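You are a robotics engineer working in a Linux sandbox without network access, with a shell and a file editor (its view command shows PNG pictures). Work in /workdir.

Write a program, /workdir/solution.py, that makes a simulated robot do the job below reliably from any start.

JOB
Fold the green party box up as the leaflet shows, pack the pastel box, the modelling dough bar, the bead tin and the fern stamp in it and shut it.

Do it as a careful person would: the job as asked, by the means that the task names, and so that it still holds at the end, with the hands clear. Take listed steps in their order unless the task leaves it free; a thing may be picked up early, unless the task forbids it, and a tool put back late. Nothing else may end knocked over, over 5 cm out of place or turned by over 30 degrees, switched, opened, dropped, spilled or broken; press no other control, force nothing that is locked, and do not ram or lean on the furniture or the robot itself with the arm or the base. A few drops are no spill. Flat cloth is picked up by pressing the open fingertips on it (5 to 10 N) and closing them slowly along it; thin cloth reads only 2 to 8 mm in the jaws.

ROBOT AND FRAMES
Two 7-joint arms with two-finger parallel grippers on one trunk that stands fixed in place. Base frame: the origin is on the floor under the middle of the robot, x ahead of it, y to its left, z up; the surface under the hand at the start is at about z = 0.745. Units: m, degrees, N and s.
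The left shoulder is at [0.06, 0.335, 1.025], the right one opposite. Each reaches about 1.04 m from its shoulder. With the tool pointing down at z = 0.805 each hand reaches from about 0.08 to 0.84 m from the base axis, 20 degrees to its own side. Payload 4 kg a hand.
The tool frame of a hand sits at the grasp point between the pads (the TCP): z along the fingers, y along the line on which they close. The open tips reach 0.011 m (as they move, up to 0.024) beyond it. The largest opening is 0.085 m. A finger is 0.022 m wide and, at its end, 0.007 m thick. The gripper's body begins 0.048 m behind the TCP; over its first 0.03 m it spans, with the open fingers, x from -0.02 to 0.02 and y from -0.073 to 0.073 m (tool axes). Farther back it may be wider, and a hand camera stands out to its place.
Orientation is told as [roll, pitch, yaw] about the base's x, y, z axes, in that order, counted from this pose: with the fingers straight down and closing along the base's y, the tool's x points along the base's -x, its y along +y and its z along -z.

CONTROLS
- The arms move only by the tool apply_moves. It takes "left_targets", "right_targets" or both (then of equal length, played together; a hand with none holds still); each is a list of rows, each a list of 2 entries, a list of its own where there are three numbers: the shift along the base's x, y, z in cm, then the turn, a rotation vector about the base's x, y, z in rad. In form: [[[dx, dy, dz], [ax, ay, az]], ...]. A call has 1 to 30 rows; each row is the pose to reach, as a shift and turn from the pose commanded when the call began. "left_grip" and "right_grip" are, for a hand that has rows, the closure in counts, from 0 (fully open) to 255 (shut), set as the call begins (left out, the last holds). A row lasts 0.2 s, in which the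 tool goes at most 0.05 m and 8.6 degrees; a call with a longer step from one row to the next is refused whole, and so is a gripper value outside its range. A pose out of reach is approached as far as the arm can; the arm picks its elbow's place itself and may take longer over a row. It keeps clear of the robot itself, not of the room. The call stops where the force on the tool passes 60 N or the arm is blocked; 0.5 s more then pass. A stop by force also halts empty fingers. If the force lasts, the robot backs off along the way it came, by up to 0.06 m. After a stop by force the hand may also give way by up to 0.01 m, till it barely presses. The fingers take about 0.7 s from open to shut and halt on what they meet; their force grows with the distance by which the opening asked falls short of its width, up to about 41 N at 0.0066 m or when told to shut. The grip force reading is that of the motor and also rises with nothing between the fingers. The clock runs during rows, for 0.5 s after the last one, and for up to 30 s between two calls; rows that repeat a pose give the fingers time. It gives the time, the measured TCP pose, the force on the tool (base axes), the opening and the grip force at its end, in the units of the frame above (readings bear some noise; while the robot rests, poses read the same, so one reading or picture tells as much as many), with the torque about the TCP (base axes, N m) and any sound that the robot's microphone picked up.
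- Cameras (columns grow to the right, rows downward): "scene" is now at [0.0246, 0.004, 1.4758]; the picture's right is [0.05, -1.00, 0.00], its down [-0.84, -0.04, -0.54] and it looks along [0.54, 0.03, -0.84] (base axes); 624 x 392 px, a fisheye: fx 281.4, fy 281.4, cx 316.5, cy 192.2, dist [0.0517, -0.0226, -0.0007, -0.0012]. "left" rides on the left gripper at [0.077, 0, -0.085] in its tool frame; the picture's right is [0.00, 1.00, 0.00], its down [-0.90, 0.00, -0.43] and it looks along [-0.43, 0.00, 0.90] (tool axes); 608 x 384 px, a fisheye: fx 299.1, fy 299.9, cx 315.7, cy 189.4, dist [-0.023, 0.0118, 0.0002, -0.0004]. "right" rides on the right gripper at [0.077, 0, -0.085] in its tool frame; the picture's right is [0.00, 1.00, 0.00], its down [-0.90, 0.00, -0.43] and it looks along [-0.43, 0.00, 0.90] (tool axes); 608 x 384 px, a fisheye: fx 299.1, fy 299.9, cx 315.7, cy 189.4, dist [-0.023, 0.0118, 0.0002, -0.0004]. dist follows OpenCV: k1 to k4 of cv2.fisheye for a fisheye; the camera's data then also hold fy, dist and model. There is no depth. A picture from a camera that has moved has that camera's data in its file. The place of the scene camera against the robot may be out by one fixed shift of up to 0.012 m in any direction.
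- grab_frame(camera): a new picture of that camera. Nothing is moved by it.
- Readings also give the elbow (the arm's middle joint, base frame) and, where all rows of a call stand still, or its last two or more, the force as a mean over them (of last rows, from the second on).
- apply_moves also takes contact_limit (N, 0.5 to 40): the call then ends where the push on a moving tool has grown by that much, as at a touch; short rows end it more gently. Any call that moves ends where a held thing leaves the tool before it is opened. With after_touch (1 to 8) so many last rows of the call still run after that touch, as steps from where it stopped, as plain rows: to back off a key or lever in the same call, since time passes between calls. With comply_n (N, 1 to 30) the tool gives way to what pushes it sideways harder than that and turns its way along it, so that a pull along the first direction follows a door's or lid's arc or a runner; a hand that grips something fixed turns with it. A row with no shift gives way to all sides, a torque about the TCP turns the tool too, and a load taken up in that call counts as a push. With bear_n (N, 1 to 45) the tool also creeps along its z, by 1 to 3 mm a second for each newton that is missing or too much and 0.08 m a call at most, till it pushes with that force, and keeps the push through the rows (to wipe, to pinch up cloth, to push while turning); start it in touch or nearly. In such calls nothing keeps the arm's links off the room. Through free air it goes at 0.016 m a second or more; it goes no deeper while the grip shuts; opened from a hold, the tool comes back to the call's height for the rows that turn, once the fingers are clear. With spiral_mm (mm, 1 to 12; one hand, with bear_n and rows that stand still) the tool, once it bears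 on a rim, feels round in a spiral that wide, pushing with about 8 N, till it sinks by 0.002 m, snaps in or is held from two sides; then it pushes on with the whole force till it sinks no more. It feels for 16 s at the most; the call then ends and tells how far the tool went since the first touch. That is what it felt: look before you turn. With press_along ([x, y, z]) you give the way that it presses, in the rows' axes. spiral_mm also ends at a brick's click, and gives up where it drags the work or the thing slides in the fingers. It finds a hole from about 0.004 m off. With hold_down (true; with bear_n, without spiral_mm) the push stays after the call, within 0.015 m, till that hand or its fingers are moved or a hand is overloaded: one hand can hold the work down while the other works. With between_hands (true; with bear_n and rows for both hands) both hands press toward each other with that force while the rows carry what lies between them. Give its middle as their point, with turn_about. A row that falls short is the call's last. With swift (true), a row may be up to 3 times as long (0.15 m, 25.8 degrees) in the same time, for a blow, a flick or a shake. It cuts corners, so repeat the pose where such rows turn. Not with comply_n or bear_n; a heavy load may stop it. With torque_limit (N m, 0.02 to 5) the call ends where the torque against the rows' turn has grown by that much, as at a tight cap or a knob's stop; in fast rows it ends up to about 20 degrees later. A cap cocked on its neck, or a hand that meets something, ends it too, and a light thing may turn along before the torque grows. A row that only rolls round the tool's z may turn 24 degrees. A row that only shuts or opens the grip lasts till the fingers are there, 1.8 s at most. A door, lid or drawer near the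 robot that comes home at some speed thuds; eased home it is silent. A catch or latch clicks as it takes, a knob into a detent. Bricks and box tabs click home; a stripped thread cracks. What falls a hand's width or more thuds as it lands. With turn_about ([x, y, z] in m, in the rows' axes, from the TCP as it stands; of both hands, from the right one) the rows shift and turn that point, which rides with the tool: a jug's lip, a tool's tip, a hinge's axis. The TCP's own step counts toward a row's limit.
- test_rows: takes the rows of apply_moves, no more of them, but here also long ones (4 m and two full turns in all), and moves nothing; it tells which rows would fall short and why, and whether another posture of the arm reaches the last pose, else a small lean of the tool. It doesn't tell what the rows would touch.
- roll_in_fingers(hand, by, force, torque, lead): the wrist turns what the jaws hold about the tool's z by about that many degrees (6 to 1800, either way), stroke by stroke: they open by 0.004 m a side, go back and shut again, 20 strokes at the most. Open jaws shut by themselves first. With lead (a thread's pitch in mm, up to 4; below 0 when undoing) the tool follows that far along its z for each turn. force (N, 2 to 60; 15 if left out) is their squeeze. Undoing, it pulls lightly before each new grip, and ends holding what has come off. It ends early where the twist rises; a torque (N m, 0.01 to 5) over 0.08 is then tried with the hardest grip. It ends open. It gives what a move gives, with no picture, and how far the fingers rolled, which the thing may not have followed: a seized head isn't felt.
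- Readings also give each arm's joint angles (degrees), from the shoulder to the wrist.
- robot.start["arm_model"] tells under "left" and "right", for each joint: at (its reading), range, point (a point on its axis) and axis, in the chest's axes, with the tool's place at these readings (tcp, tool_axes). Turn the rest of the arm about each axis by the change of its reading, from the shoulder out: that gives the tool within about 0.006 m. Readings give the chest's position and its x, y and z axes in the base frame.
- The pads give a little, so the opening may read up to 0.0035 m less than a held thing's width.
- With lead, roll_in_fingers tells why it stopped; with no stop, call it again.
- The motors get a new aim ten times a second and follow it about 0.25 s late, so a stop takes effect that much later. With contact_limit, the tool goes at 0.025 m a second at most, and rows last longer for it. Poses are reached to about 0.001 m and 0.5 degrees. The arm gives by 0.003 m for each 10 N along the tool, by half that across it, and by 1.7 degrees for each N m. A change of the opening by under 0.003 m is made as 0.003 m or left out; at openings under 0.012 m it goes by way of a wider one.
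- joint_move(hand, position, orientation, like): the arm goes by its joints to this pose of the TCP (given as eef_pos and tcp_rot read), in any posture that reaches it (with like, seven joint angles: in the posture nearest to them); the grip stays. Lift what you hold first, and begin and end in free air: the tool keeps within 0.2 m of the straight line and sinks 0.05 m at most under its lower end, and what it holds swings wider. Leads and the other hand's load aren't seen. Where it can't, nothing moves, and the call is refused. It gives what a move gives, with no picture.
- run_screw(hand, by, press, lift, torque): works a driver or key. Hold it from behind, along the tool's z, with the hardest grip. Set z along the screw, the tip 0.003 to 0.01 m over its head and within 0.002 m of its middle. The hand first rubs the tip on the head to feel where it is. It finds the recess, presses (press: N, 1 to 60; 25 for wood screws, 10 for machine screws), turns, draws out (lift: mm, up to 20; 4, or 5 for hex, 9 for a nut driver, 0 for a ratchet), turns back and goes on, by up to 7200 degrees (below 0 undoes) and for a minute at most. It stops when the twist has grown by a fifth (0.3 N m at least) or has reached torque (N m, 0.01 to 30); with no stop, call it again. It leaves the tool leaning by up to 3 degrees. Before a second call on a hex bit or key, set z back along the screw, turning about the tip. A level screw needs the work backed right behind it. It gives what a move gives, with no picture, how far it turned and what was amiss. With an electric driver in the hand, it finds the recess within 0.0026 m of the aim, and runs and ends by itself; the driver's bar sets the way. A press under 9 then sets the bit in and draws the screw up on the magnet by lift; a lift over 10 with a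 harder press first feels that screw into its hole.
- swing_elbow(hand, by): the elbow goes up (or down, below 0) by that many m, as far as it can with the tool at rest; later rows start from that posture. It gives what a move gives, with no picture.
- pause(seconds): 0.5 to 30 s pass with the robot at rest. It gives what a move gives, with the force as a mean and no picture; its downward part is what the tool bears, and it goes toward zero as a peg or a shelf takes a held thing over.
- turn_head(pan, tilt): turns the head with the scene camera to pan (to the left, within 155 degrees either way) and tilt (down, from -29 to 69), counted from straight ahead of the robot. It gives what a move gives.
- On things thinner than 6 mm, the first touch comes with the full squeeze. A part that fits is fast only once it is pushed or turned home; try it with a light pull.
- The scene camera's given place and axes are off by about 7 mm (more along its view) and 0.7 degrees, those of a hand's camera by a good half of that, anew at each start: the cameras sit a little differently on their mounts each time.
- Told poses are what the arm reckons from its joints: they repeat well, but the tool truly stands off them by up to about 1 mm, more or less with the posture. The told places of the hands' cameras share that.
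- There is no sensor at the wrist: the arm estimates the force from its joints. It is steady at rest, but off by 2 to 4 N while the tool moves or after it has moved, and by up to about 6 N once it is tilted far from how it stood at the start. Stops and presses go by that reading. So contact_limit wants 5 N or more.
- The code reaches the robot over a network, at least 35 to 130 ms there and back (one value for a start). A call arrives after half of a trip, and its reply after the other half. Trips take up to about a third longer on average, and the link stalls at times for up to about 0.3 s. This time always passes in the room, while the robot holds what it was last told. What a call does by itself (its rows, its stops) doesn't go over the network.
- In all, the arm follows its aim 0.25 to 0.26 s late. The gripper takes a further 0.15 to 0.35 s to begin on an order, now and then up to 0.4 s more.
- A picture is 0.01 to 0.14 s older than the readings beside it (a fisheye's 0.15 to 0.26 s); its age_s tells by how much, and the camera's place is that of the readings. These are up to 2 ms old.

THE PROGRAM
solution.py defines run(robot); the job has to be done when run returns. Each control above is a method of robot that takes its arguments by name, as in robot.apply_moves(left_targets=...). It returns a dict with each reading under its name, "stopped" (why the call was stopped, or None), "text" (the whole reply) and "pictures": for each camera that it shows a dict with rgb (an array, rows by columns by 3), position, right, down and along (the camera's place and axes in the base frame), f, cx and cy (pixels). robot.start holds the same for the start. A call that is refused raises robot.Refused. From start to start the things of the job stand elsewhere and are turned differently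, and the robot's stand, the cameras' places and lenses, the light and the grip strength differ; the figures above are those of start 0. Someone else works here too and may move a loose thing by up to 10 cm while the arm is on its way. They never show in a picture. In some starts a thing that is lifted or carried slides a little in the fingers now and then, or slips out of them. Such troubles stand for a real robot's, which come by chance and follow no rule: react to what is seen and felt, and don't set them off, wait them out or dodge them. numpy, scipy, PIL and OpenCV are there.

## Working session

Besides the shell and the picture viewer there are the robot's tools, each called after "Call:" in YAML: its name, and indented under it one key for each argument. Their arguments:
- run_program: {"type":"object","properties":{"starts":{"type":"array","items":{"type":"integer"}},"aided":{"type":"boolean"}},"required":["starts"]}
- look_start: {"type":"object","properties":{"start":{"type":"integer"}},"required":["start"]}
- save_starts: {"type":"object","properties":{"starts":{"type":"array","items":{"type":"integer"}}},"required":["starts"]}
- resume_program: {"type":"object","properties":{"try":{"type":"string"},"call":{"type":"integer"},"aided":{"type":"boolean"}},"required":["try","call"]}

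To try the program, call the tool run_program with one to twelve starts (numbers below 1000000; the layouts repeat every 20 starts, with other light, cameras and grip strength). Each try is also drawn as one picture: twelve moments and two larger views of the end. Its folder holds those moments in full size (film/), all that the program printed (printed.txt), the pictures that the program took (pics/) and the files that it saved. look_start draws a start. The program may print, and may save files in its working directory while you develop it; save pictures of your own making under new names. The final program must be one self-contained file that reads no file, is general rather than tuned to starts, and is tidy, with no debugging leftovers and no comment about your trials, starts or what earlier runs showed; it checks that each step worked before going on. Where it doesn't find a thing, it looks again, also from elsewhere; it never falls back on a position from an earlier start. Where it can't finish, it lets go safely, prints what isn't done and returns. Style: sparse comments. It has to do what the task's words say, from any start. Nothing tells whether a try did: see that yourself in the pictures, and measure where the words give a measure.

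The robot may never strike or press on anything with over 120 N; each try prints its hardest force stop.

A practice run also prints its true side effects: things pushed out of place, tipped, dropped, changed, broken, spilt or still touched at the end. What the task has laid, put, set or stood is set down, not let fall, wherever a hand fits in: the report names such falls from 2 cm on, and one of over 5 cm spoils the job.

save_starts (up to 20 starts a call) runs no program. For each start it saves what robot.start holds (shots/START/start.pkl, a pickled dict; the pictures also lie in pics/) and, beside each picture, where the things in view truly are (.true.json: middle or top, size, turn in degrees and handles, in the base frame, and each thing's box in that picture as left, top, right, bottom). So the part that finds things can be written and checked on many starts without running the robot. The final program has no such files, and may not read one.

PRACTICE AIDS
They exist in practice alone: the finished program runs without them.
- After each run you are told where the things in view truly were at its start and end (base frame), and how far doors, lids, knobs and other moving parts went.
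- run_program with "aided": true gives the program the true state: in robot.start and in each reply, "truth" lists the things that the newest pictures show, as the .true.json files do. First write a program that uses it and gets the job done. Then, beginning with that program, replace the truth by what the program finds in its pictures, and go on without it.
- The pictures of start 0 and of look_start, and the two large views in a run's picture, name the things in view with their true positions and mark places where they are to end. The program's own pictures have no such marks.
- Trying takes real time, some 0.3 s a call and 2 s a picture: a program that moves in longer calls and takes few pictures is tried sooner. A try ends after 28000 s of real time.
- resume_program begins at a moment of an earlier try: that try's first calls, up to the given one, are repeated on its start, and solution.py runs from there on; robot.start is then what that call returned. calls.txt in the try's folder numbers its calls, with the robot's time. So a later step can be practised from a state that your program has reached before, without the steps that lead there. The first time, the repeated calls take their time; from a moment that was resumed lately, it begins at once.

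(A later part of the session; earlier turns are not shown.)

View /workdir/pics/a.png

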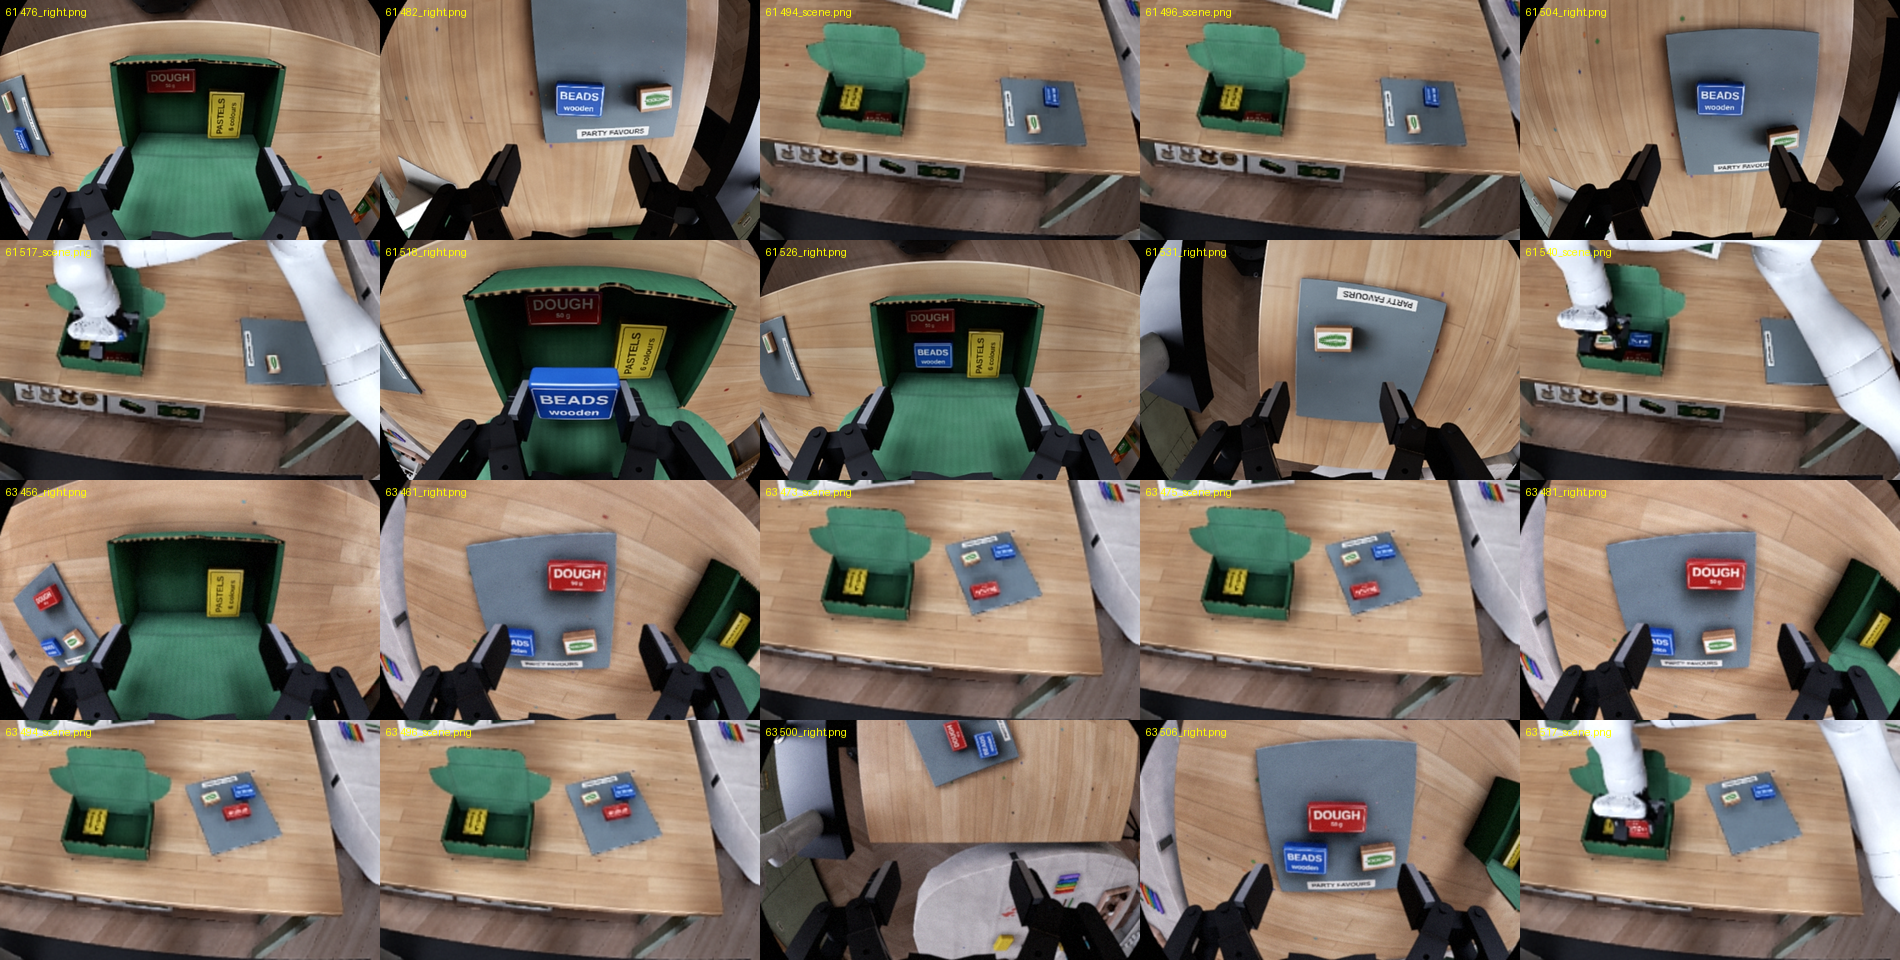

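View /workdir/pics/b.png

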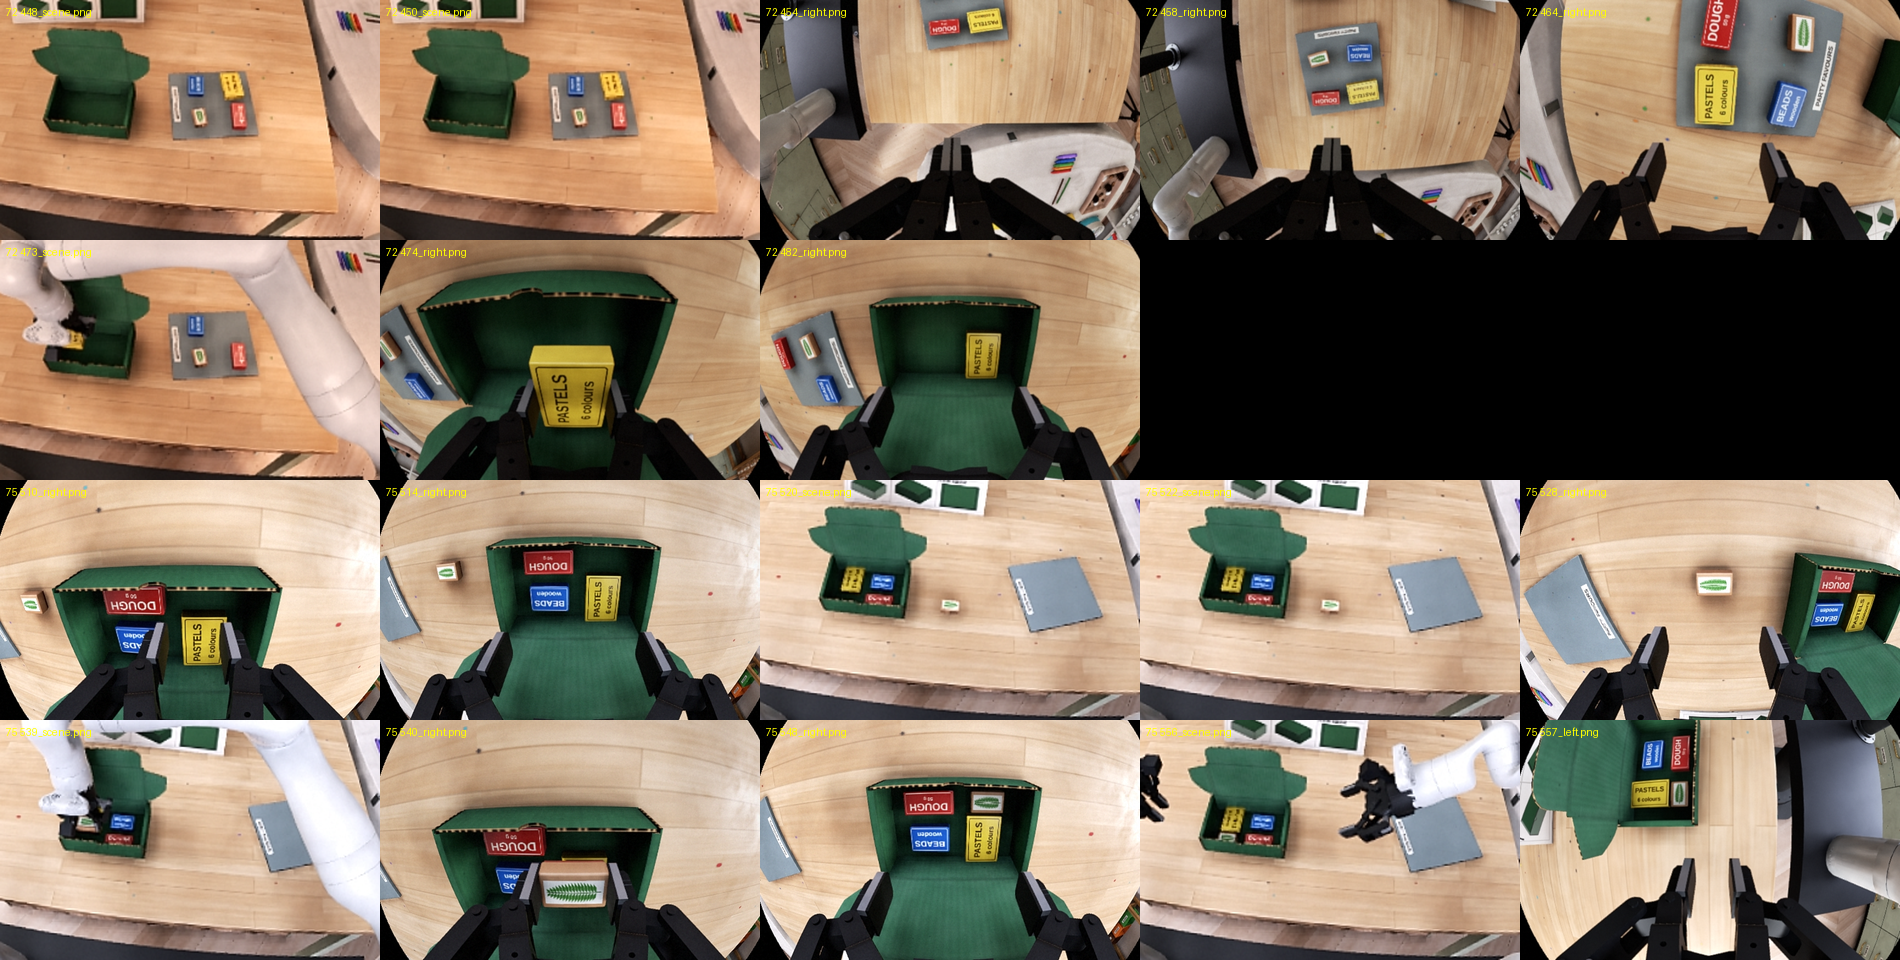

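Call:
run_program:
  starts: [62,65,67,69,73,77,78,79]

```text
start 62: the program ran to its end; ended at 1100 s after 712 calls; force stops 0; side effects: none; picture: runs/081_start62/film.png
truly, at the start (base frame, m): green party box middle [0.482, 0.126, 0.746], turned -30.0 degrees; pastel box middle [0.468, -0.28, 0.762], turned 52.0 degrees; green party box inside top [0.484, 0.129, 0.748], turned -30.0 degrees; modelling dough bar middle [0.525, -0.21, 0.763], turned 45.0 degrees; bead tin middle [0.536, -0.343, 0.762], turned 44.0 degrees; fern stamp middle [0.598, -0.273, 0.763], turned 55.0 degrees; green party box right outer wall middle [0.593, 0.062, 0.746], turned to 0.0 degrees (shut 90.0, open 0.0); party favours board middle [0.537, -0.284, 0.749], turned 49.0 degrees; green party box right wall top middle [0.622, 0.046, 0.746], turned to 0.0 degrees (shut 90.0, open 0.0); green party box back wall middle [0.528, 0.205, 0.746], turned to -0.0 degrees (shut 90.0, open 0.0); green party box right back ear middle [0.633, 0.143, 0.746], turned to 0.0 degrees (shut 90.0, open 0.0); green party box front wall middle [0.437, 0.047, 0.746], turned to 0.0 degrees (shut 90.0, open 0.0); green party box right front ear middle [0.544, -0.013, 0.746], turned to -0.0 degrees (shut 90.0, open 0.0); green party box right inner wall middle [0.65, 0.03, 0.746], turned to 0.0 degrees (shut 90.0, open 0.0); green party box right lid wing middle [0.667, 0.229, 0.746], turned to 0.0 degrees (shut 90.0, open 0.0); green party box left outer wall middle [0.371, 0.189, 0.746], turned to 0.0 degrees (shut 90.0, open 0.0)
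truly, at the end (base frame, m): green party box middle [0.457, 0.196, 0.746], turned -87.0 degrees; pastel box middle [0.478, 0.238, 0.756], turned -177.0 degrees; green party box inside top [0.461, 0.196, 0.748], turned -87.0 degrees; modelling dough bar middle [0.429, 0.161, 0.757], turned 93.0 degrees; bead tin middle [0.481, 0.165, 0.756], turned 93.0 degrees; fern stamp middle [0.418, 0.238, 0.757], turned 93.0 degrees
truly, parts that move: green party box right outer wall turns from 90 (shut) to 0 (open) degrees: 0 at the start, -0.1 to 90.4 on the way, 89.5 at the end; green party box right wall top turns from 90 (shut) to 0 (open) degrees: 0 at the start, -0.4 to 98.5 on the way, 90 at the end; green party box back wall turns from 90 (shut) to 0 (open) degrees: -0 at the start, -0 to 149.3 on the way, 91.2 at the end; green party box right back ear turns from 90 (shut) to 0 (open) degrees: 0 at the start, -33.2 to 161 on the way, 89.5 at the end; green party box front wall turns from 90 (shut) to 0 (open) degrees: 0 at the start, 0 to 151.1 on the way, 89.2 at the end; green party box right front ear turns from 90 (shut) to 0 (open) degrees: -0 at the start, -45.5 to 160 on the way, 89.5 at the end; green party box right inner wall turns from 90 (shut) to 0 (open) degrees: 0 at the start, 0 to 110.2 on the way, 89.4 at the end; green party box right lid wing turns from 90 (shut) to 0 (open) degrees: 0 at the start, 0 to 172 on the way, 97.7 at the end
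The box is folded, packed and shut.

start 65: the program ran to its end; ended at 954 s after 575 calls; force stops 0; side effects: none; picture: runs/081_start65/film.png
truly, at the start (base frame, m): green party box middle [0.573, 0.339, 0.746], turned -87.0 degrees; pastel box middle [0.65, -0.082, 0.762], turned -51.0 degrees; green party box inside top [0.577, 0.339, 0.748], turned -87.0 degrees; modelling dough bar middle [0.705, -0.153, 0.763], turned -58.0 degrees; bead tin middle [0.573, -0.133, 0.762], turned -59.0 degrees; fern stamp middle [0.627, -0.209, 0.763], turned -48.0 degrees; party favours board middle [0.63, -0.148, 0.749], turned -54.0 degrees; green party box right front ear middle [0.49, 0.212, 0.746], turned to -0.0 degrees (shut 90.0, open 0.0); green party box front wall middle [0.482, 0.334, 0.746], turned to 0.0 degrees (shut 90.0, open 0.0); green party box right outer wall middle [0.58, 0.211, 0.746], turned to 0.0 degrees (shut 90.0, open 0.0); green party box right wall top middle [0.581, 0.178, 0.746], turned to 0.0 degrees (shut 90.0, open 0.0); green party box right inner wall middle [0.583, 0.146, 0.746], turned to 0.0 degrees (shut 90.0, open 0.0); green party box right back ear middle [0.669, 0.222, 0.746], turned to 0.0 degrees (shut 90.0, open 0.0); green party box left front ear middle [0.477, 0.456, 0.746], turned to -0.0 degrees (shut 90.0, open 0.0); green party box back wall middle [0.664, 0.344, 0.746], turned to -0.0 degrees (shut 90.0, open 0.0)
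truly, at the end (base frame, m): green party box middle [0.462, 0.171, 0.746], turned -90.0 degrees; pastel box middle [0.484, 0.21, 0.756], turned 1.0 degrees; green party box inside top [0.466, 0.171, 0.748], turned -90.0 degrees; modelling dough bar middle [0.433, 0.136, 0.757], turned 90.0 degrees; bead tin middle [0.486, 0.135, 0.756], turned -89.0 degrees; fern stamp middle [0.427, 0.214, 0.757], turned 90.0 degrees
truly, parts that move: green party box right front ear turns from 90 (shut) to 0 (open) degrees: -0 at the start, -54.1 to 160.7 on the way, 89.5 at the end; green party box front wall turns from 90 (shut) to 0 (open) degrees: 0 at the start, 0 to 153.4 on the way, 89.2 at the end; green party box right outer wall turns from 90 (shut) to 0 (open) degrees: 0 at the start, -0.1 to 90.4 on the way, 89.5 at the end; green party box right wall top turns from 90 (shut) to 0 (open) degrees: 0 at the start, -0.3 to 98.6 on the way, 87.6 at the end; green party box right inner wall turns from 90 (shut) to 0 (open) degrees: 0 at the start, 0 to 105.5 on the way, 91.7 at the end; green party box right back ear turns from 90 (shut) to 0 (open) degrees: 0 at the start, -28.3 to 160.2 on the way, 89.5 at the end; green party box left front ear turns from 90 (shut) to 0 (open) degrees: -0 at the start, -54.1 to 162 on the way, 89.5 at the end; green party box back wall turns from 90 (shut) to 0 (open) degrees: -0 at the start, -0 to 148.2 on the way, 91.1 at the end
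The box is folded, packed and shut.

start 67: the program ran to its end; ended at 961 s after 586 calls; force stops 0; side effects: none; picture: runs/081_start67/film.png
truly, at the start (base frame, m): green party box middle [0.538, 0.245, 0.746], turned -124.0 degrees; pastel box middle [0.554, -0.205, 0.762], turned -86.0 degrees; green party box inside top [0.542, 0.242, 0.748], turned -124.0 degrees; modelling dough bar middle [0.558, -0.295, 0.763], turned -93.0 degrees; bead tin middle [0.461, -0.203, 0.762], turned -94.0 degrees; fern stamp middle [0.462, -0.296, 0.763], turned -83.0 degrees; party favours board middle [0.499, -0.248, 0.749], turned -89.0 degrees; green party box right outer wall middle [0.468, 0.138, 0.746], turned to 0.0 degrees (shut 90.0, open 0.0); green party box front wall middle [0.463, 0.295, 0.746], turned to 0.0 degrees (shut 90.0, open 0.0); green party box right front ear middle [0.396, 0.193, 0.746], turned to -0.0 degrees (shut 90.0, open 0.0); green party box right wall top middle [0.449, 0.111, 0.746], turned to 0.0 degrees (shut 90.0, open 0.0); green party box back wall middle [0.614, 0.194, 0.746], turned to -0.0 degrees (shut 90.0, open 0.0); green party box right back ear middle [0.545, 0.093, 0.746], turned to 0.0 degrees (shut 90.0, open 0.0); green party box right inner wall middle [0.431, 0.084, 0.746], turned to 0.0 degrees (shut 90.0, open 0.0); green party box left outer wall middle [0.609, 0.351, 0.746], turned to 0.0 degrees (shut 90.0, open 0.0); green party box left front ear middle [0.531, 0.396, 0.746], turned to -0.0 degrees (shut 90.0, open 0.0)
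truly, at the end (base frame, m): green party box middle [0.437, 0.171, 0.746], turned -93.0 degrees; pastel box middle [0.461, 0.211, 0.756], turned -2.0 degrees; green party box inside top [0.441, 0.171, 0.748], turned -93.0 degrees; modelling dough bar middle [0.406, 0.138, 0.757], turned -93.0 degrees; bead tin middle [0.458, 0.136, 0.756], turned -92.0 degrees; fern stamp middle [0.404, 0.216, 0.757], turned -92.0 degrees
truly, parts that move: green party box right outer wall turns from 90 (shut) to 0 (open) degrees: 0 at the start, -0.1 to 90.4 on the way, 89.5 at the end; green party box front wall turns from 90 (shut) to 0 (open) degrees: 0 at the start, 0 to 152.5 on the way, 89.2 at the end; green party box right front ear turns from 90 (shut) to 0 (open) degrees: -0 at the start, -50.7 to 160.8 on the way, 89.5 at the end; green party box right wall top turns from 90 (shut) to 0 (open) degrees: 0 at the start, -0.4 to 98.8 on the way, 87.1 at the end; green party box back wall turns from 90 (shut) to 0 (open) degrees: -0 at the start, -0 to 148.7 on the way, 91.1 at the end; green party box right back ear turns from 90 (shut) to 0 (open) degrees: 0 at the start, -30.5 to 160.4 on the way, 89.5 at the end; green party box right inner wall turns from 90 (shut) to 0 (open) degrees: 0 at the start, 0 to 109.9 on the way, 92.2 at the end; green party box left outer wall turns from 90 (shut) to 0 (open) degrees: 0 at the start, -0.1 to 90.6 on the way, 89.5 at the end
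The box is folded, packed and shut.

start 69: the program ran to its end; ended at 1016 s after 590 calls; force stops 0; side effects: none; picture: runs/081_start69/film.png
truly, at the start (base frame, m): green party box middle [0.412, 0.221, 0.746], turned -91.0 degrees; pastel box middle [0.488, -0.163, 0.762], turned -135.0 degrees; green party box inside top [0.416, 0.221, 0.748], turned -91.0 degrees; modelling dough bar middle [0.423, -0.225, 0.763], turned -142.0 degrees; bead tin middle [0.428, -0.091, 0.762], turned -143.0 degrees; fern stamp middle [0.359, -0.153, 0.763], turned -132.0 degrees; party favours board middle [0.42, -0.15, 0.749], turned -138.0 degrees; green party box right outer wall middle [0.41, 0.093, 0.746], turned to 0.0 degrees (shut 90.0, open 0.0); green party box right back ear middle [0.5, 0.097, 0.746], turned to 0.0 degrees (shut 90.0, open 0.0); green party box right wall top middle [0.41, 0.06, 0.746], turned to 0.0 degrees (shut 90.0, open 0.0); green party box back wall middle [0.503, 0.22, 0.746], turned to -0.0 degrees (shut 90.0, open 0.0); green party box right inner wall middle [0.41, 0.028, 0.746], turned to 0.0 degrees (shut 90.0, open 0.0); green party box right front ear middle [0.321, 0.1, 0.746], turned to -0.0 degrees (shut 90.0, open 0.0); green party box front wall middle [0.321, 0.222, 0.746], turned to 0.0 degrees (shut 90.0, open 0.0); green party box right lid wing middle [0.592, 0.11, 0.746], turned to 0.0 degrees (shut 90.0, open 0.0); green party box lid middle [0.593, 0.218, 0.746], turned to 0.0 degrees (shut 90.0, open 0.0)
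truly, at the end (base frame, m): green party box middle [0.43, 0.166, 0.746], turned -91.0 degrees; pastel box middle [0.452, 0.207, 0.756], turned 180.0 degrees; green party box inside top [0.434, 0.166, 0.748], turned -91.0 degrees; modelling dough bar middle [0.401, 0.133, 0.757], turned -90.0 degrees; bead tin middle [0.453, 0.134, 0.756], turned -89.0 degrees; fern stamp middle [0.396, 0.211, 0.757], turned -90.0 degrees
truly, parts that move: green party box right outer wall turns from 90 (shut) to 0 (open) degrees: 0 at the start, -0.1 to 90.4 on the way, 89.5 at the end; green party box right back ear turns from 90 (shut) to 0 (open) degrees: 0 at the start, -37.2 to 159.8 on the way, 89.5 at the end; green party box right wall top turns from 90 (shut) to 0 (open) degrees: 0 at the start, -0.4 to 99.4 on the way, 90.2 at the end; green party box back wall turns from 90 (shut) to 0 (open) degrees: -0 at the start, -0 to 150.3 on the way, 91 at the end; green party box right inner wall turns from 90 (shut) to 0 (open) degrees: 0 at the start, 0 to 108.5 on the way, 89.1 at the end; green party box right front ear turns from 90 (shut) to 0 (open) degrees: -0 at the start, -30.8 to 159.2 on the way, 89.5 at the end; green party box front wall turns from 90 (shut) to 0 (open) degrees: 0 at the start, 0 to 147.5 on the way, 89.3 at the end; green party box right lid wing turns from 90 (shut) to 0 (open) degrees: 0 at the start, 0 to 172 on the way, 98.5 at the end
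The box is folded, packed and shut.

start 73: the program ran to its end; ended at 967 s after 597 calls; force stops 0; side effects: none; picture: runs/081_start73/film.png
truly, at the start (base frame, m): green party box middle [0.448, 0.198, 0.746], turned -56.0 degrees; pastel box middle [0.336, -0.249, 0.762], turned 100.0 degrees; green party box inside top [0.452, 0.2, 0.748], turned -56.0 degrees; modelling dough bar middle [0.322, -0.16, 0.763], turned 93.0 degrees; bead tin middle [0.429, -0.24, 0.762], turned 92.0 degrees; fern stamp middle [0.417, -0.147, 0.763], turned 103.0 degrees; green party box back wall middle [0.524, 0.249, 0.746], turned to -0.0 degrees (shut 90.0, open 0.0); green party box right back ear middle [0.591, 0.146, 0.746], turned to 0.0 degrees (shut 90.0, open 0.0); green party box right outer wall middle [0.52, 0.091, 0.746], turned to 0.0 degrees (shut 90.0, open 0.0); green party box right wall top middle [0.538, 0.064, 0.746], turned to 0.0 degrees (shut 90.0, open 0.0); green party box lid middle [0.598, 0.298, 0.746], turned to -0.0 degrees (shut 90.0, open 0.0); green party box front wall middle [0.373, 0.147, 0.746], turned to 0.0 degrees (shut 90.0, open 0.0); party favours board middle [0.385, -0.2, 0.749], turned 97.0 degrees; green party box right lid wing middle [0.66, 0.209, 0.746], turned to 0.0 degrees (shut 90.0, open 0.0); green party box left back ear middle [0.455, 0.349, 0.746], turned to 0.0 degrees (shut 90.0, open 0.0); green party box right front ear middle [0.442, 0.046, 0.746], turned to -0.0 degrees (shut 90.0, open 0.0)
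truly, at the end (base frame, m): green party box middle [0.427, 0.196, 0.746], turned -101.0 degrees; pastel box middle [0.456, 0.232, 0.756], turned 170.0 degrees; green party box inside top [0.431, 0.196, 0.748], turned -101.0 degrees; modelling dough bar middle [0.393, 0.166, 0.757], turned 80.0 degrees; bead tin middle [0.444, 0.158, 0.756], turned 80.0 degrees; fern stamp middle [0.399, 0.246, 0.757], turned 79.0 degrees; green party box left wall top middle [0.445, 0.29, 0.805], turned to 92.2 degrees (shut 90.0, open 0.0)
truly, parts that move: green party box back wall turns from 90 (shut) to 0 (open) degrees: -0 at the start, -0 to 148.7 on the way, 91.1 at the end; green party box right back ear turns from 90 (shut) to 0 (open) degrees: 0 at the start, -30.4 to 160.9 on the way, 89.5 at the end; green party box right outer wall turns from 90 (shut) to 0 (open) degrees: 0 at the start, 0 to 90.4 on the way, 89.5 at the end; green party box right wall top turns from 90 (shut) to 0 (open) degrees: 0 at the start, -0.4 to 99.2 on the way, 87.8 at the end; green party box lid turns from 90 (shut) to 0 (open) degrees: -0 at the start, -4.9 to 91 on the way, 91 at the end; green party box front wall turns from 90 (shut) to 0 (open) degrees: 0 at the start, -0.3 to 151.2 on the way, 89.2 at the end; green party box right lid wing turns from 90 (shut) to 0 (open) degrees: 0 at the start, 0 to 172 on the way, 98.3 at the end; green party box left back ear turns from 90 (shut) to 0 (open) degrees: 0 at the start, -14.1 to 160.1 on the way, 89.5 at the end
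The box is folded, packed and shut.

start 77: the program ran to its end; ended at 946 s after 567 calls; force stops 0; side effects: none; picture: runs/081_start77/film.png
truly, at the start (base frame, m): green party box middle [0.392, 0.129, 0.746], turned -85.0 degrees; pastel box middle [0.507, -0.209, 0.762], turned -103.0 degrees; green party box inside top [0.396, 0.129, 0.748], turned -85.0 degrees; modelling dough bar middle [0.485, -0.296, 0.763], turned -110.0 degrees; bead tin middle [0.418, -0.18, 0.762], turned -111.0 degrees; fern stamp middle [0.392, -0.269, 0.763], turned -100.0 degrees; green party box back wall middle [0.483, 0.137, 0.746], turned to -0.0 degrees (shut 90.0, open 0.0); green party box right back ear middle [0.493, 0.016, 0.746], turned to 0.0 degrees (shut 90.0, open 0.0); green party box right outer wall middle [0.404, 0.002, 0.746], turned to 0.0 degrees (shut 90.0, open 0.0); green party box lid middle [0.572, 0.146, 0.746], turned to 0.0 degrees (shut 90.0, open 0.0); green party box front wall middle [0.302, 0.121, 0.746], turned to 0.0 degrees (shut 90.0, open 0.0); green party box left back ear middle [0.47, 0.259, 0.746], turned to 0.0 degrees (shut 90.0, open 0.0); green party box right wall top middle [0.407, -0.031, 0.746], turned to 0.0 degrees (shut 90.0, open 0.0); green party box left outer wall middle [0.38, 0.256, 0.746], turned to 0.0 degrees (shut 90.0, open 0.0); green party box right lid wing middle [0.583, 0.038, 0.746], turned to 0.0 degrees (shut 90.0, open 0.0); party favours board middle [0.442, -0.234, 0.749], turned -106.0 degrees
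truly, at the end (base frame, m): green party box middle [0.427, 0.192, 0.746], turned -100.0 degrees; pastel box middle [0.456, 0.227, 0.756], turned 171.0 degrees; green party box inside top [0.431, 0.191, 0.748], turned -100.0 degrees; modelling dough bar middle [0.395, 0.163, 0.757], turned -99.0 degrees; bead tin middle [0.444, 0.155, 0.756], turned -99.0 degrees; fern stamp middle [0.399, 0.24, 0.757], turned -99.0 degrees
truly, parts that move: green party box back wall turns from 90 (shut) to 0 (open) degrees: -0 at the start, -0 to 148 on the way, 91.2 at the end; green party box right back ear turns from 90 (shut) to 0 (open) degrees: 0 at the start, -27.8 to 159.5 on the way, 89.5 at the end; green party box right outer wall turns from 90 (shut) to 0 (open) degrees: 0 at the start, -0.1 to 90.5 on the way, 89.5 at the end; green party box lid turns from 90 (shut) to 0 (open) degrees: 0 at the start, -4.5 to 91 on the way, 91 at the end; green party box front wall turns from 90 (shut) to 0 (open) degrees: 0 at the start, 0 to 151.9 on the way, 89.2 at the end; green party box left back ear turns from 90 (shut) to 0 (open) degrees: 0 at the start, -12.7 to 160.8 on the way, 89.5 at the end; green party box right wall top turns from 90 (shut) to 0 (open) degrees: 0 at the start, -0.4 to 98.8 on the way, 87.8 at the end; green party box left outer wall turns from 90 (shut) to 0 (open) degrees: 0 at the start, -0.1 to 90.7 on the way, 89.5 at the end
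The box is folded, packed and shut.

start 78: the program ran to its end; ended at 997 s after 570 calls; force stops 0; side effects: none; picture: runs/081_start78/film.png
truly, at the start (base frame, m): green party box middle [0.466, 0.207, 0.746], turned -107.0 degrees; pastel box middle [0.543, -0.355, 0.762], turned 162.0 degrees; green party box inside top [0.47, 0.205, 0.748], turned -107.0 degrees; modelling dough bar middle [0.458, -0.326, 0.763], turned 155.0 degrees; bead tin middle [0.579, -0.27, 0.762], turned 154.0 degrees; fern stamp middle [0.492, -0.236, 0.763], turned 165.0 degrees; green party box back wall middle [0.553, 0.179, 0.746], turned to -0.0 degrees (shut 90.0, open 0.0); green party box right back ear middle [0.515, 0.063, 0.746], turned to 0.0 degrees (shut 90.0, open 0.0); green party box right outer wall middle [0.428, 0.084, 0.746], turned to 0.0 degrees (shut 90.0, open 0.0); green party box lid middle [0.638, 0.153, 0.746], turned to 0.0 degrees (shut 90.0, open 0.0); green party box right lid wing middle [0.607, 0.049, 0.746], turned to 0.0 degrees (shut 90.0, open 0.0); green party box right wall top middle [0.418, 0.053, 0.746], turned to 0.0 degrees (shut 90.0, open 0.0); party favours board middle [0.523, -0.289, 0.749], turned 159.0 degrees; green party box right inner wall middle [0.409, 0.022, 0.746], turned to 0.0 degrees (shut 90.0, open 0.0); green party box left back ear middle [0.588, 0.297, 0.746], turned to 0.0 degrees (shut 90.0, open 0.0); green party box front wall middle [0.38, 0.234, 0.746], turned to 0.0 degrees (shut 90.0, open 0.0)
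truly, at the end (base frame, m): green party box middle [0.432, 0.169, 0.746], turned -90.0 degrees; pastel box middle [0.455, 0.21, 0.756], turned -179.0 degrees; green party box inside top [0.436, 0.169, 0.748], turned -90.0 degrees; modelling dough bar middle [0.404, 0.134, 0.757], turned -90.0 degrees; bead tin middle [0.456, 0.136, 0.756], turned 91.0 degrees; fern stamp middle [0.397, 0.213, 0.757], turned -89.0 degrees
truly, parts that move: green party box back wall turns from 90 (shut) to 0 (open) degrees: -0 at the start, -0 to 148.2 on the way, 91.2 at the end; green party box right back ear turns from 90 (shut) to 0 (open) degrees: 0 at the start, -28.4 to 159.8 on the way, 89.5 at the end; green party box right outer wall turns from 90 (shut) to 0 (open) degrees: 0 at the start, -0.1 to 90.4 on the way, 89.5 at the end; green party box lid turns from 90 (shut) to 0 (open) degrees: 0 at the start, -4.3 to 91 on the way, 91 at the end; green party box right lid wing turns from 90 (shut) to 0 (open) degrees: 0 at the start, 0 to 172 on the way, 98.1 at the end; green party box right wall top turns from 90 (shut) to 0 (open) degrees: 0 at the start, -0.3 to 98.7 on the way, 89.3 at the end; green party box right inner wall turns from 90 (shut) to 0 (open) degrees: 0 at the start, 0 to 99.4 on the way, 90 at the end; green party box left back ear turns from 90 (shut) to 0 (open) degrees: 0 at the start, -13 to 159.2 on the way, 89.5 at the end
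The box is folded, packed and shut.

start 79: the program ran to its end; ended at 975 s after 584 calls; force stops 0; side effects: none; picture: runs/081_start79/film.png
truly, at the start (base frame, m): green party box middle [0.453, 0.192, 0.746], turned -84.0 degrees; pastel box middle [0.511, -0.138, 0.762], turned -13.0 degrees; green party box inside top [0.457, 0.193, 0.748], turned -84.0 degrees; modelling dough bar middle [0.599, -0.16, 0.763], turned -20.0 degrees; bead tin middle [0.483, -0.226, 0.762], turned -21.0 degrees; fern stamp middle [0.572, -0.252, 0.763], turned -10.0 degrees; green party box right outer wall middle [0.467, 0.065, 0.746], turned to 0.0 degrees (shut 90.0, open 0.0); party favours board middle [0.537, -0.202, 0.749], turned -16.0 degrees; green party box right wall top middle [0.471, 0.032, 0.746], turned to 0.0 degrees (shut 90.0, open 0.0); green party box right front ear middle [0.377, 0.061, 0.746], turned to -0.0 degrees (shut 90.0, open 0.0); green party box front wall middle [0.363, 0.182, 0.746], turned to 0.0 degrees (shut 90.0, open 0.0); green party box right back ear middle [0.555, 0.08, 0.746], turned to 0.0 degrees (shut 90.0, open 0.0); green party box right inner wall middle [0.474, 0.0, 0.746], turned to 0.0 degrees (shut 90.0, open 0.0); green party box back wall middle [0.543, 0.202, 0.746], turned to -0.0 degrees (shut 90.0, open 0.0); green party box right lid wing middle [0.645, 0.104, 0.746], turned to 0.0 degrees (shut 90.0, open 0.0); green party box left outer wall middle [0.439, 0.319, 0.746], turned to 0.0 degrees (shut 90.0, open 0.0)
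truly, at the end (base frame, m): green party box middle [0.444, 0.2, 0.746], turned -90.0 degrees; pastel box middle [0.464, 0.239, 0.756], turned 1.0 degrees; green party box inside top [0.448, 0.2, 0.748], turned -90.0 degrees; modelling dough bar middle [0.412, 0.165, 0.757], turned 90.0 degrees; bead tin middle [0.466, 0.167, 0.756], turned 91.0 degrees; fern stamp middle [0.41, 0.243, 0.757], turned -89.0 degrees; green party box left wall top middle [0.444, 0.295, 0.805], turned to 93.3 degrees (shut 90.0, open 0.0)
truly, parts that move: green party box right outer wall turns from 90 (shut) to 0 (open) degrees: 0 at the start, -0.1 to 90.4 on the way, 89.5 at the end; green party box right wall top turns from 90 (shut) to 0 (open) degrees: 0 at the start, -0.3 to 99 on the way, 89 at the end; green party box right front ear turns from 90 (shut) to 0 (open) degrees: -0 at the start, -42.1 to 158.6 on the way, 89.5 at the end; green party box front wall turns from 90 (shut) to 0 (open) degrees: 0 at the start, 0 to 150.2 on the way, 89.5 at the end; green party box right back ear turns from 90 (shut) to 0 (open) degrees: 0 at the start, -33.2 to 161.8 on the way, 89.5 at the end; green party box right inner wall turns from 90 (shut) to 0 (open) degrees: 0 at the start, 0 to 108.3 on the way, 90.3 at the end; green party box back wall turns from 90 (shut) to 0 (open) degrees: -0 at the start, -0 to 149.3 on the way, 90.9 at the end; green party box right lid wing turns from 90 (shut) to 0 (open) degrees: 0 at the start, 0 to 172 on the way, 98.1 at the end
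The box is folded, packed and shut.
```

```bash
cd /workdir; md5sum solution.py; for d in runs/081_start*; do echo -n "${d: -2} "; ls $d/pics/*.png | xargs -n1 basename | sed 's/.*_//; s/\.png//' | cut -c1 | tr -d '\n'; echo; done; python3 - <<'E'
import glob
from PIL import Image, ImageDraw
ds=sorted(glob.glob('runs/081_start*'))
W=Image.new('RGB',(4*456,4*288))
for k,d in enumerate(ds):
    f=sorted(glob.glob(d+'/pics/*_right.png'))[-1]
    im=Image.open(f).convert('RGB').resize((456,288),Image.LANCZOS); ImageDraw.Draw(im).text((8,8),d[-7:]+' '+f.split('/')[-1],fill=(255,255,0))
    W.paste(im,(456*(k%4),288*2*(k//4)))
    f=sorted(glob.glob(d+'/film/*.png'))[-1]
    im=Image.open(f).convert('RGB'); w,h=im.size
    im=im.crop((int(w*.24),int(h*.25),int(w*.76),int(h*.77))).resize((456,288),Image.LANCZOS)
    W.paste(im,(456*(k%4),288*(2*(k//4)+1)))
W.save('pics/a.png')
E
```

```text
f5c6dcc5f08b60fa9340ee4fcb691645  solution.py
62 lrssslllsslsssssssslsssssssslsssssssslsssssssrrrsrslsrsrsrsrsrslsslslslsrsrsrslslsrsrssssssrsrrssrsrrrsrrrsrrrsrrslsrsrssrsr
65 lrssslllsslsssssssrrrsrslsrsrsrsrsrslsslslslsrsrsrslslsrsrsslssssssrsrrrsrrrsrrrsrrslsrsrssrsr
67 lrssslllsslsssssssrrrsrslsrsrsrsrsrslsslslslsrsrsrslslsrsrsslssssssrsrrrsrrrrsrrrsrrslsrsrssrsr
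69 lrssslllsslsssssssrrrsrslsrsrsrsrsrslsslslslsrsrsrslslsrsrsslssssssrsrrrsrrrsrrrssrsrrslsrsrssrsr
73 lrssslllsslssssssssrrrsrslsrsrsrsrsrslsslslslsrsrsrslslsrsrssssrssrsrrrssrrsrrrsrrrsrrslsrsrssrsr
77 lrssslllsslssssssrrrsrslsrsrsrsrsrslsslslslsrsrsrslslsrsrssssssrsrrrsrrrsrrrsrrslsrsrssrsr
78 lrssslllsslssssssrrrsrslsrsrsrsrsrslsslslslsrsrsrslslsrsrsslssssssrsrrrsrrrsrrrsrrslsrsrssrsr
79 lrssslllsslssssssssrrrsrslsrsrsrsrsrslsslslslsrsrsrslslsrsrssssssrsrrrsrrrsrrrssrsrrslsrsrssrsr
```

View /workdir/pics/a.png

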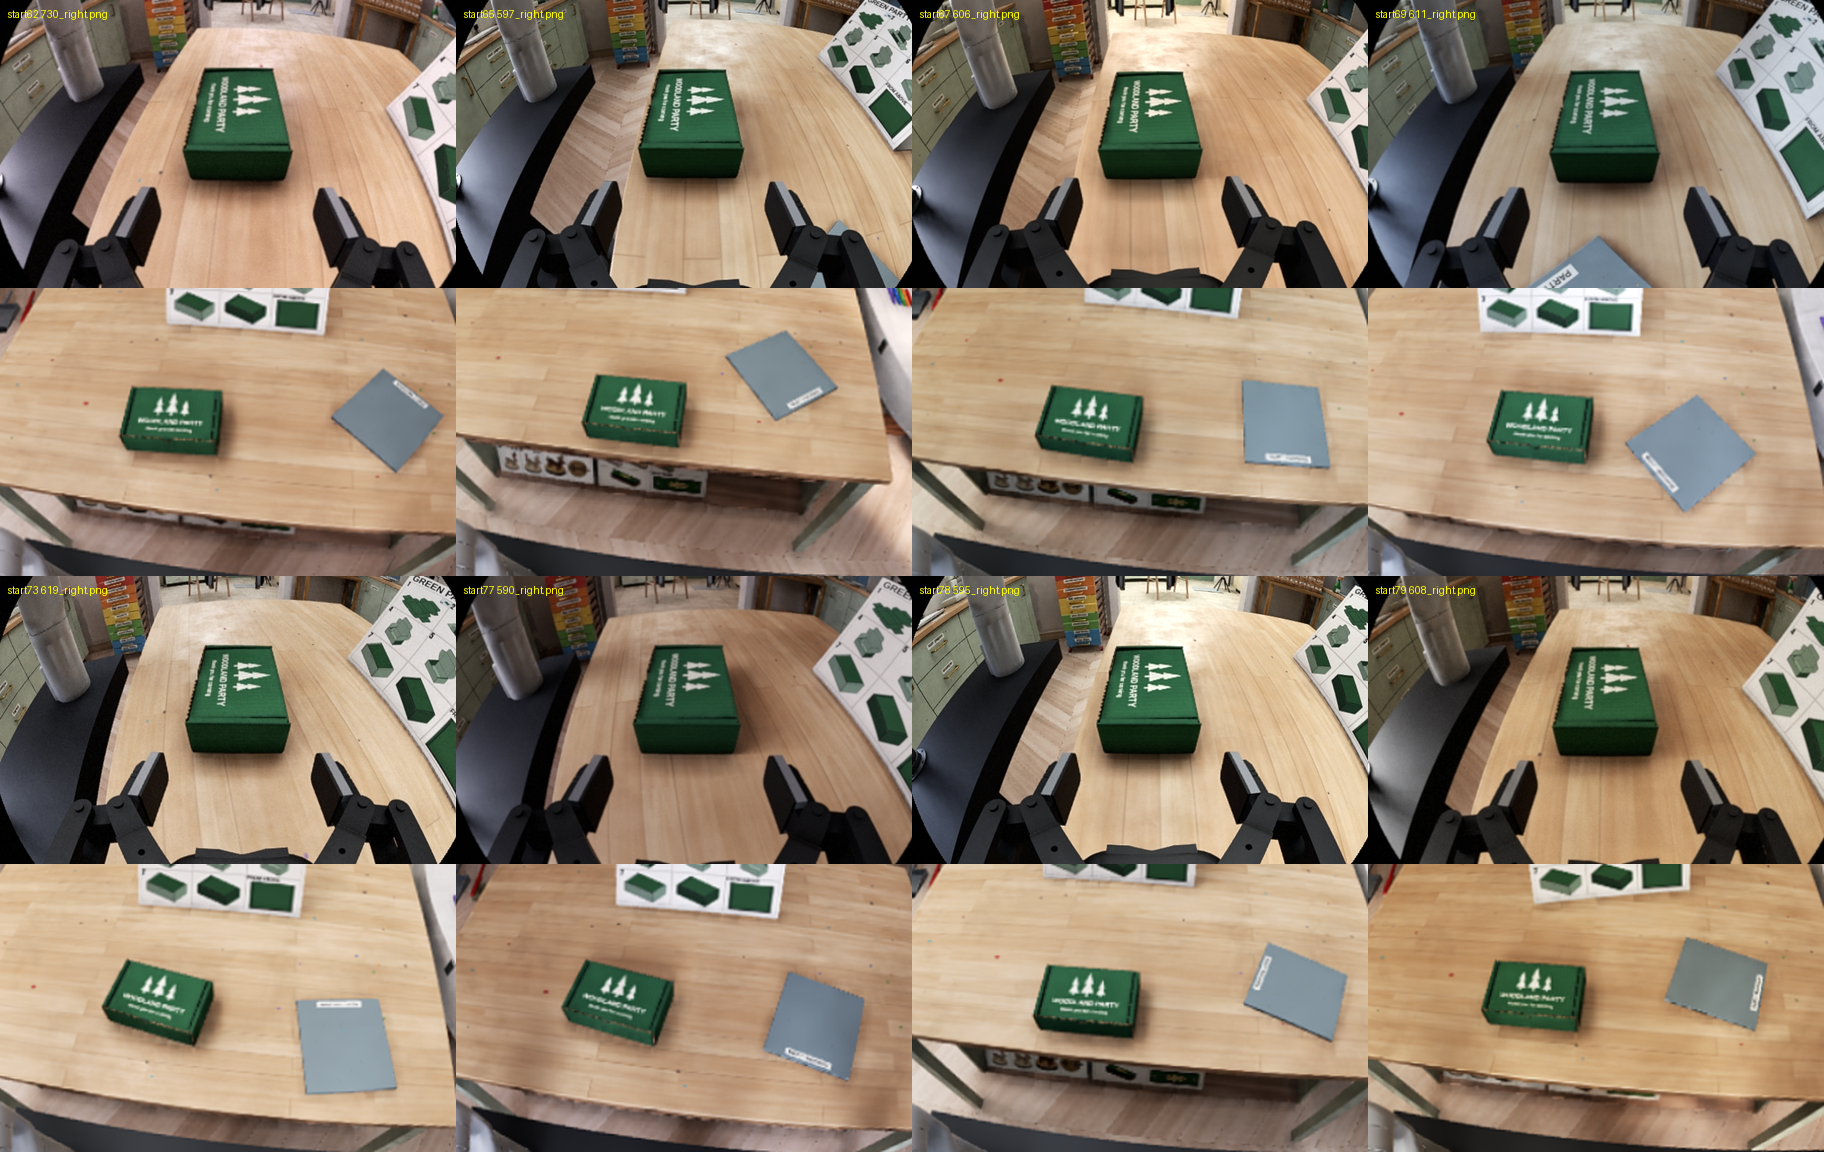

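```bash
cd /workdir; python3 - <<'E'
import glob
from PIL import Image, ImageDraw
W=Image.new('RGB',(6*316,5*200))
def seq(s):
    fs=sorted(glob.glob(f'runs/081_start{s}/pics/*.png'))
    return fs,''.join(f.split('_')[-1][0] for f in fs)
for r,(s,pat,off) in enumerate((('62','rsrrssrsrr',0),('69','rrssrsrr',0),('73','rssrsrrrssrr',0),('73','rrssrrsrr',0),('79','rrssrsrr',0))):
    fs,q=seq(s); i=q.index(pat)+off
    for k,f in enumerate(fs[i:i+7] if s!='62' else fs[i:i+7]):
        pass
    pick=fs[i:i+7]
    sc=[j for j in range(len(pick)-1) if 'scene' in pick[j] and 'scene' in pick[j+1]]
    if sc: del pick[sc[0]]
    for k,f in enumerate(pick[:6]):
        im=Image.open(f).convert('RGB'); w,h=im.size
        if 'scene' in f: im=im.crop((int(w*.3),int(h*.28),int(w*.8),int(h*.78)))
        im=im.resize((316,200),Image.LANCZOS); ImageDraw.Draw(im).text((6,6),s+' '+f.split('/')[-1],fill=(255,255,0))
        W.paste(im,(316*k,200*r))
W.save('pics/a.png')
E
```

```text
(no output)
```

View /workdir/pics/a.png

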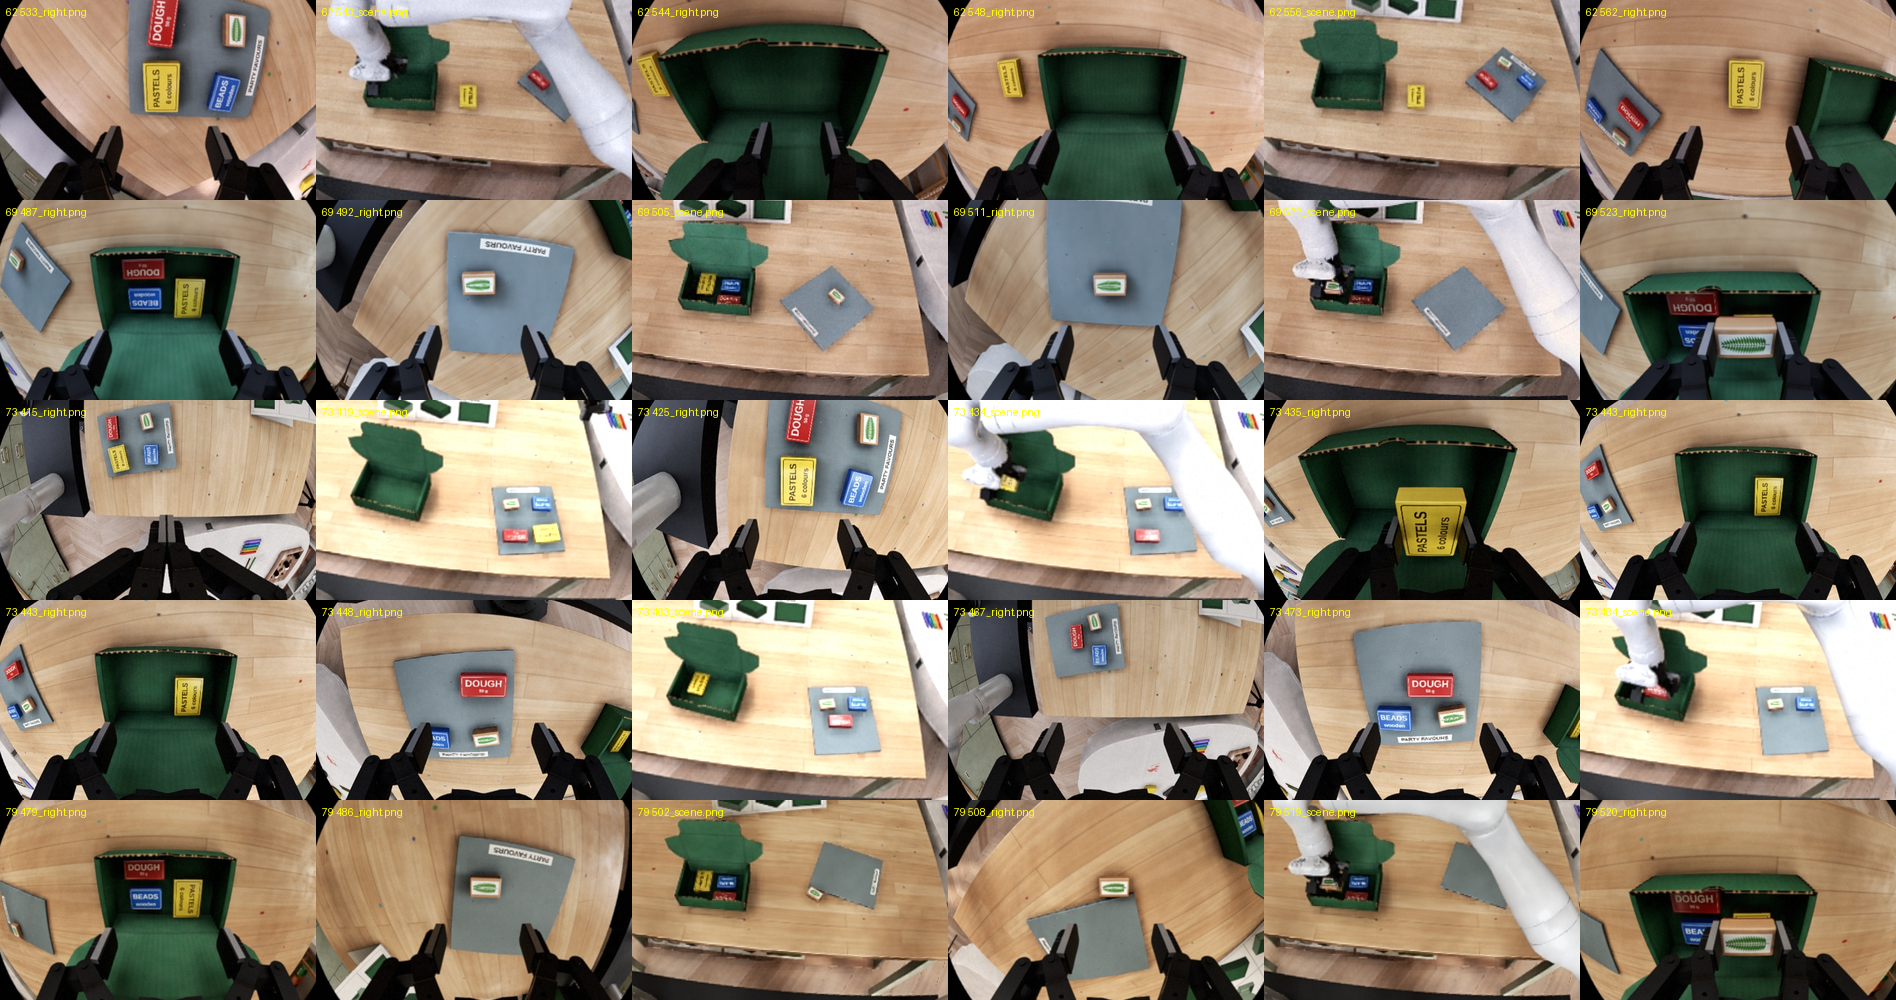

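```bash
cd /workdir; cmp solution.py dev/final_v1.txt && cmp solution.py runs/081_start79/solution.py && python3 -m py_compile solution.py && echo unchanged
```

```text
unchanged
```

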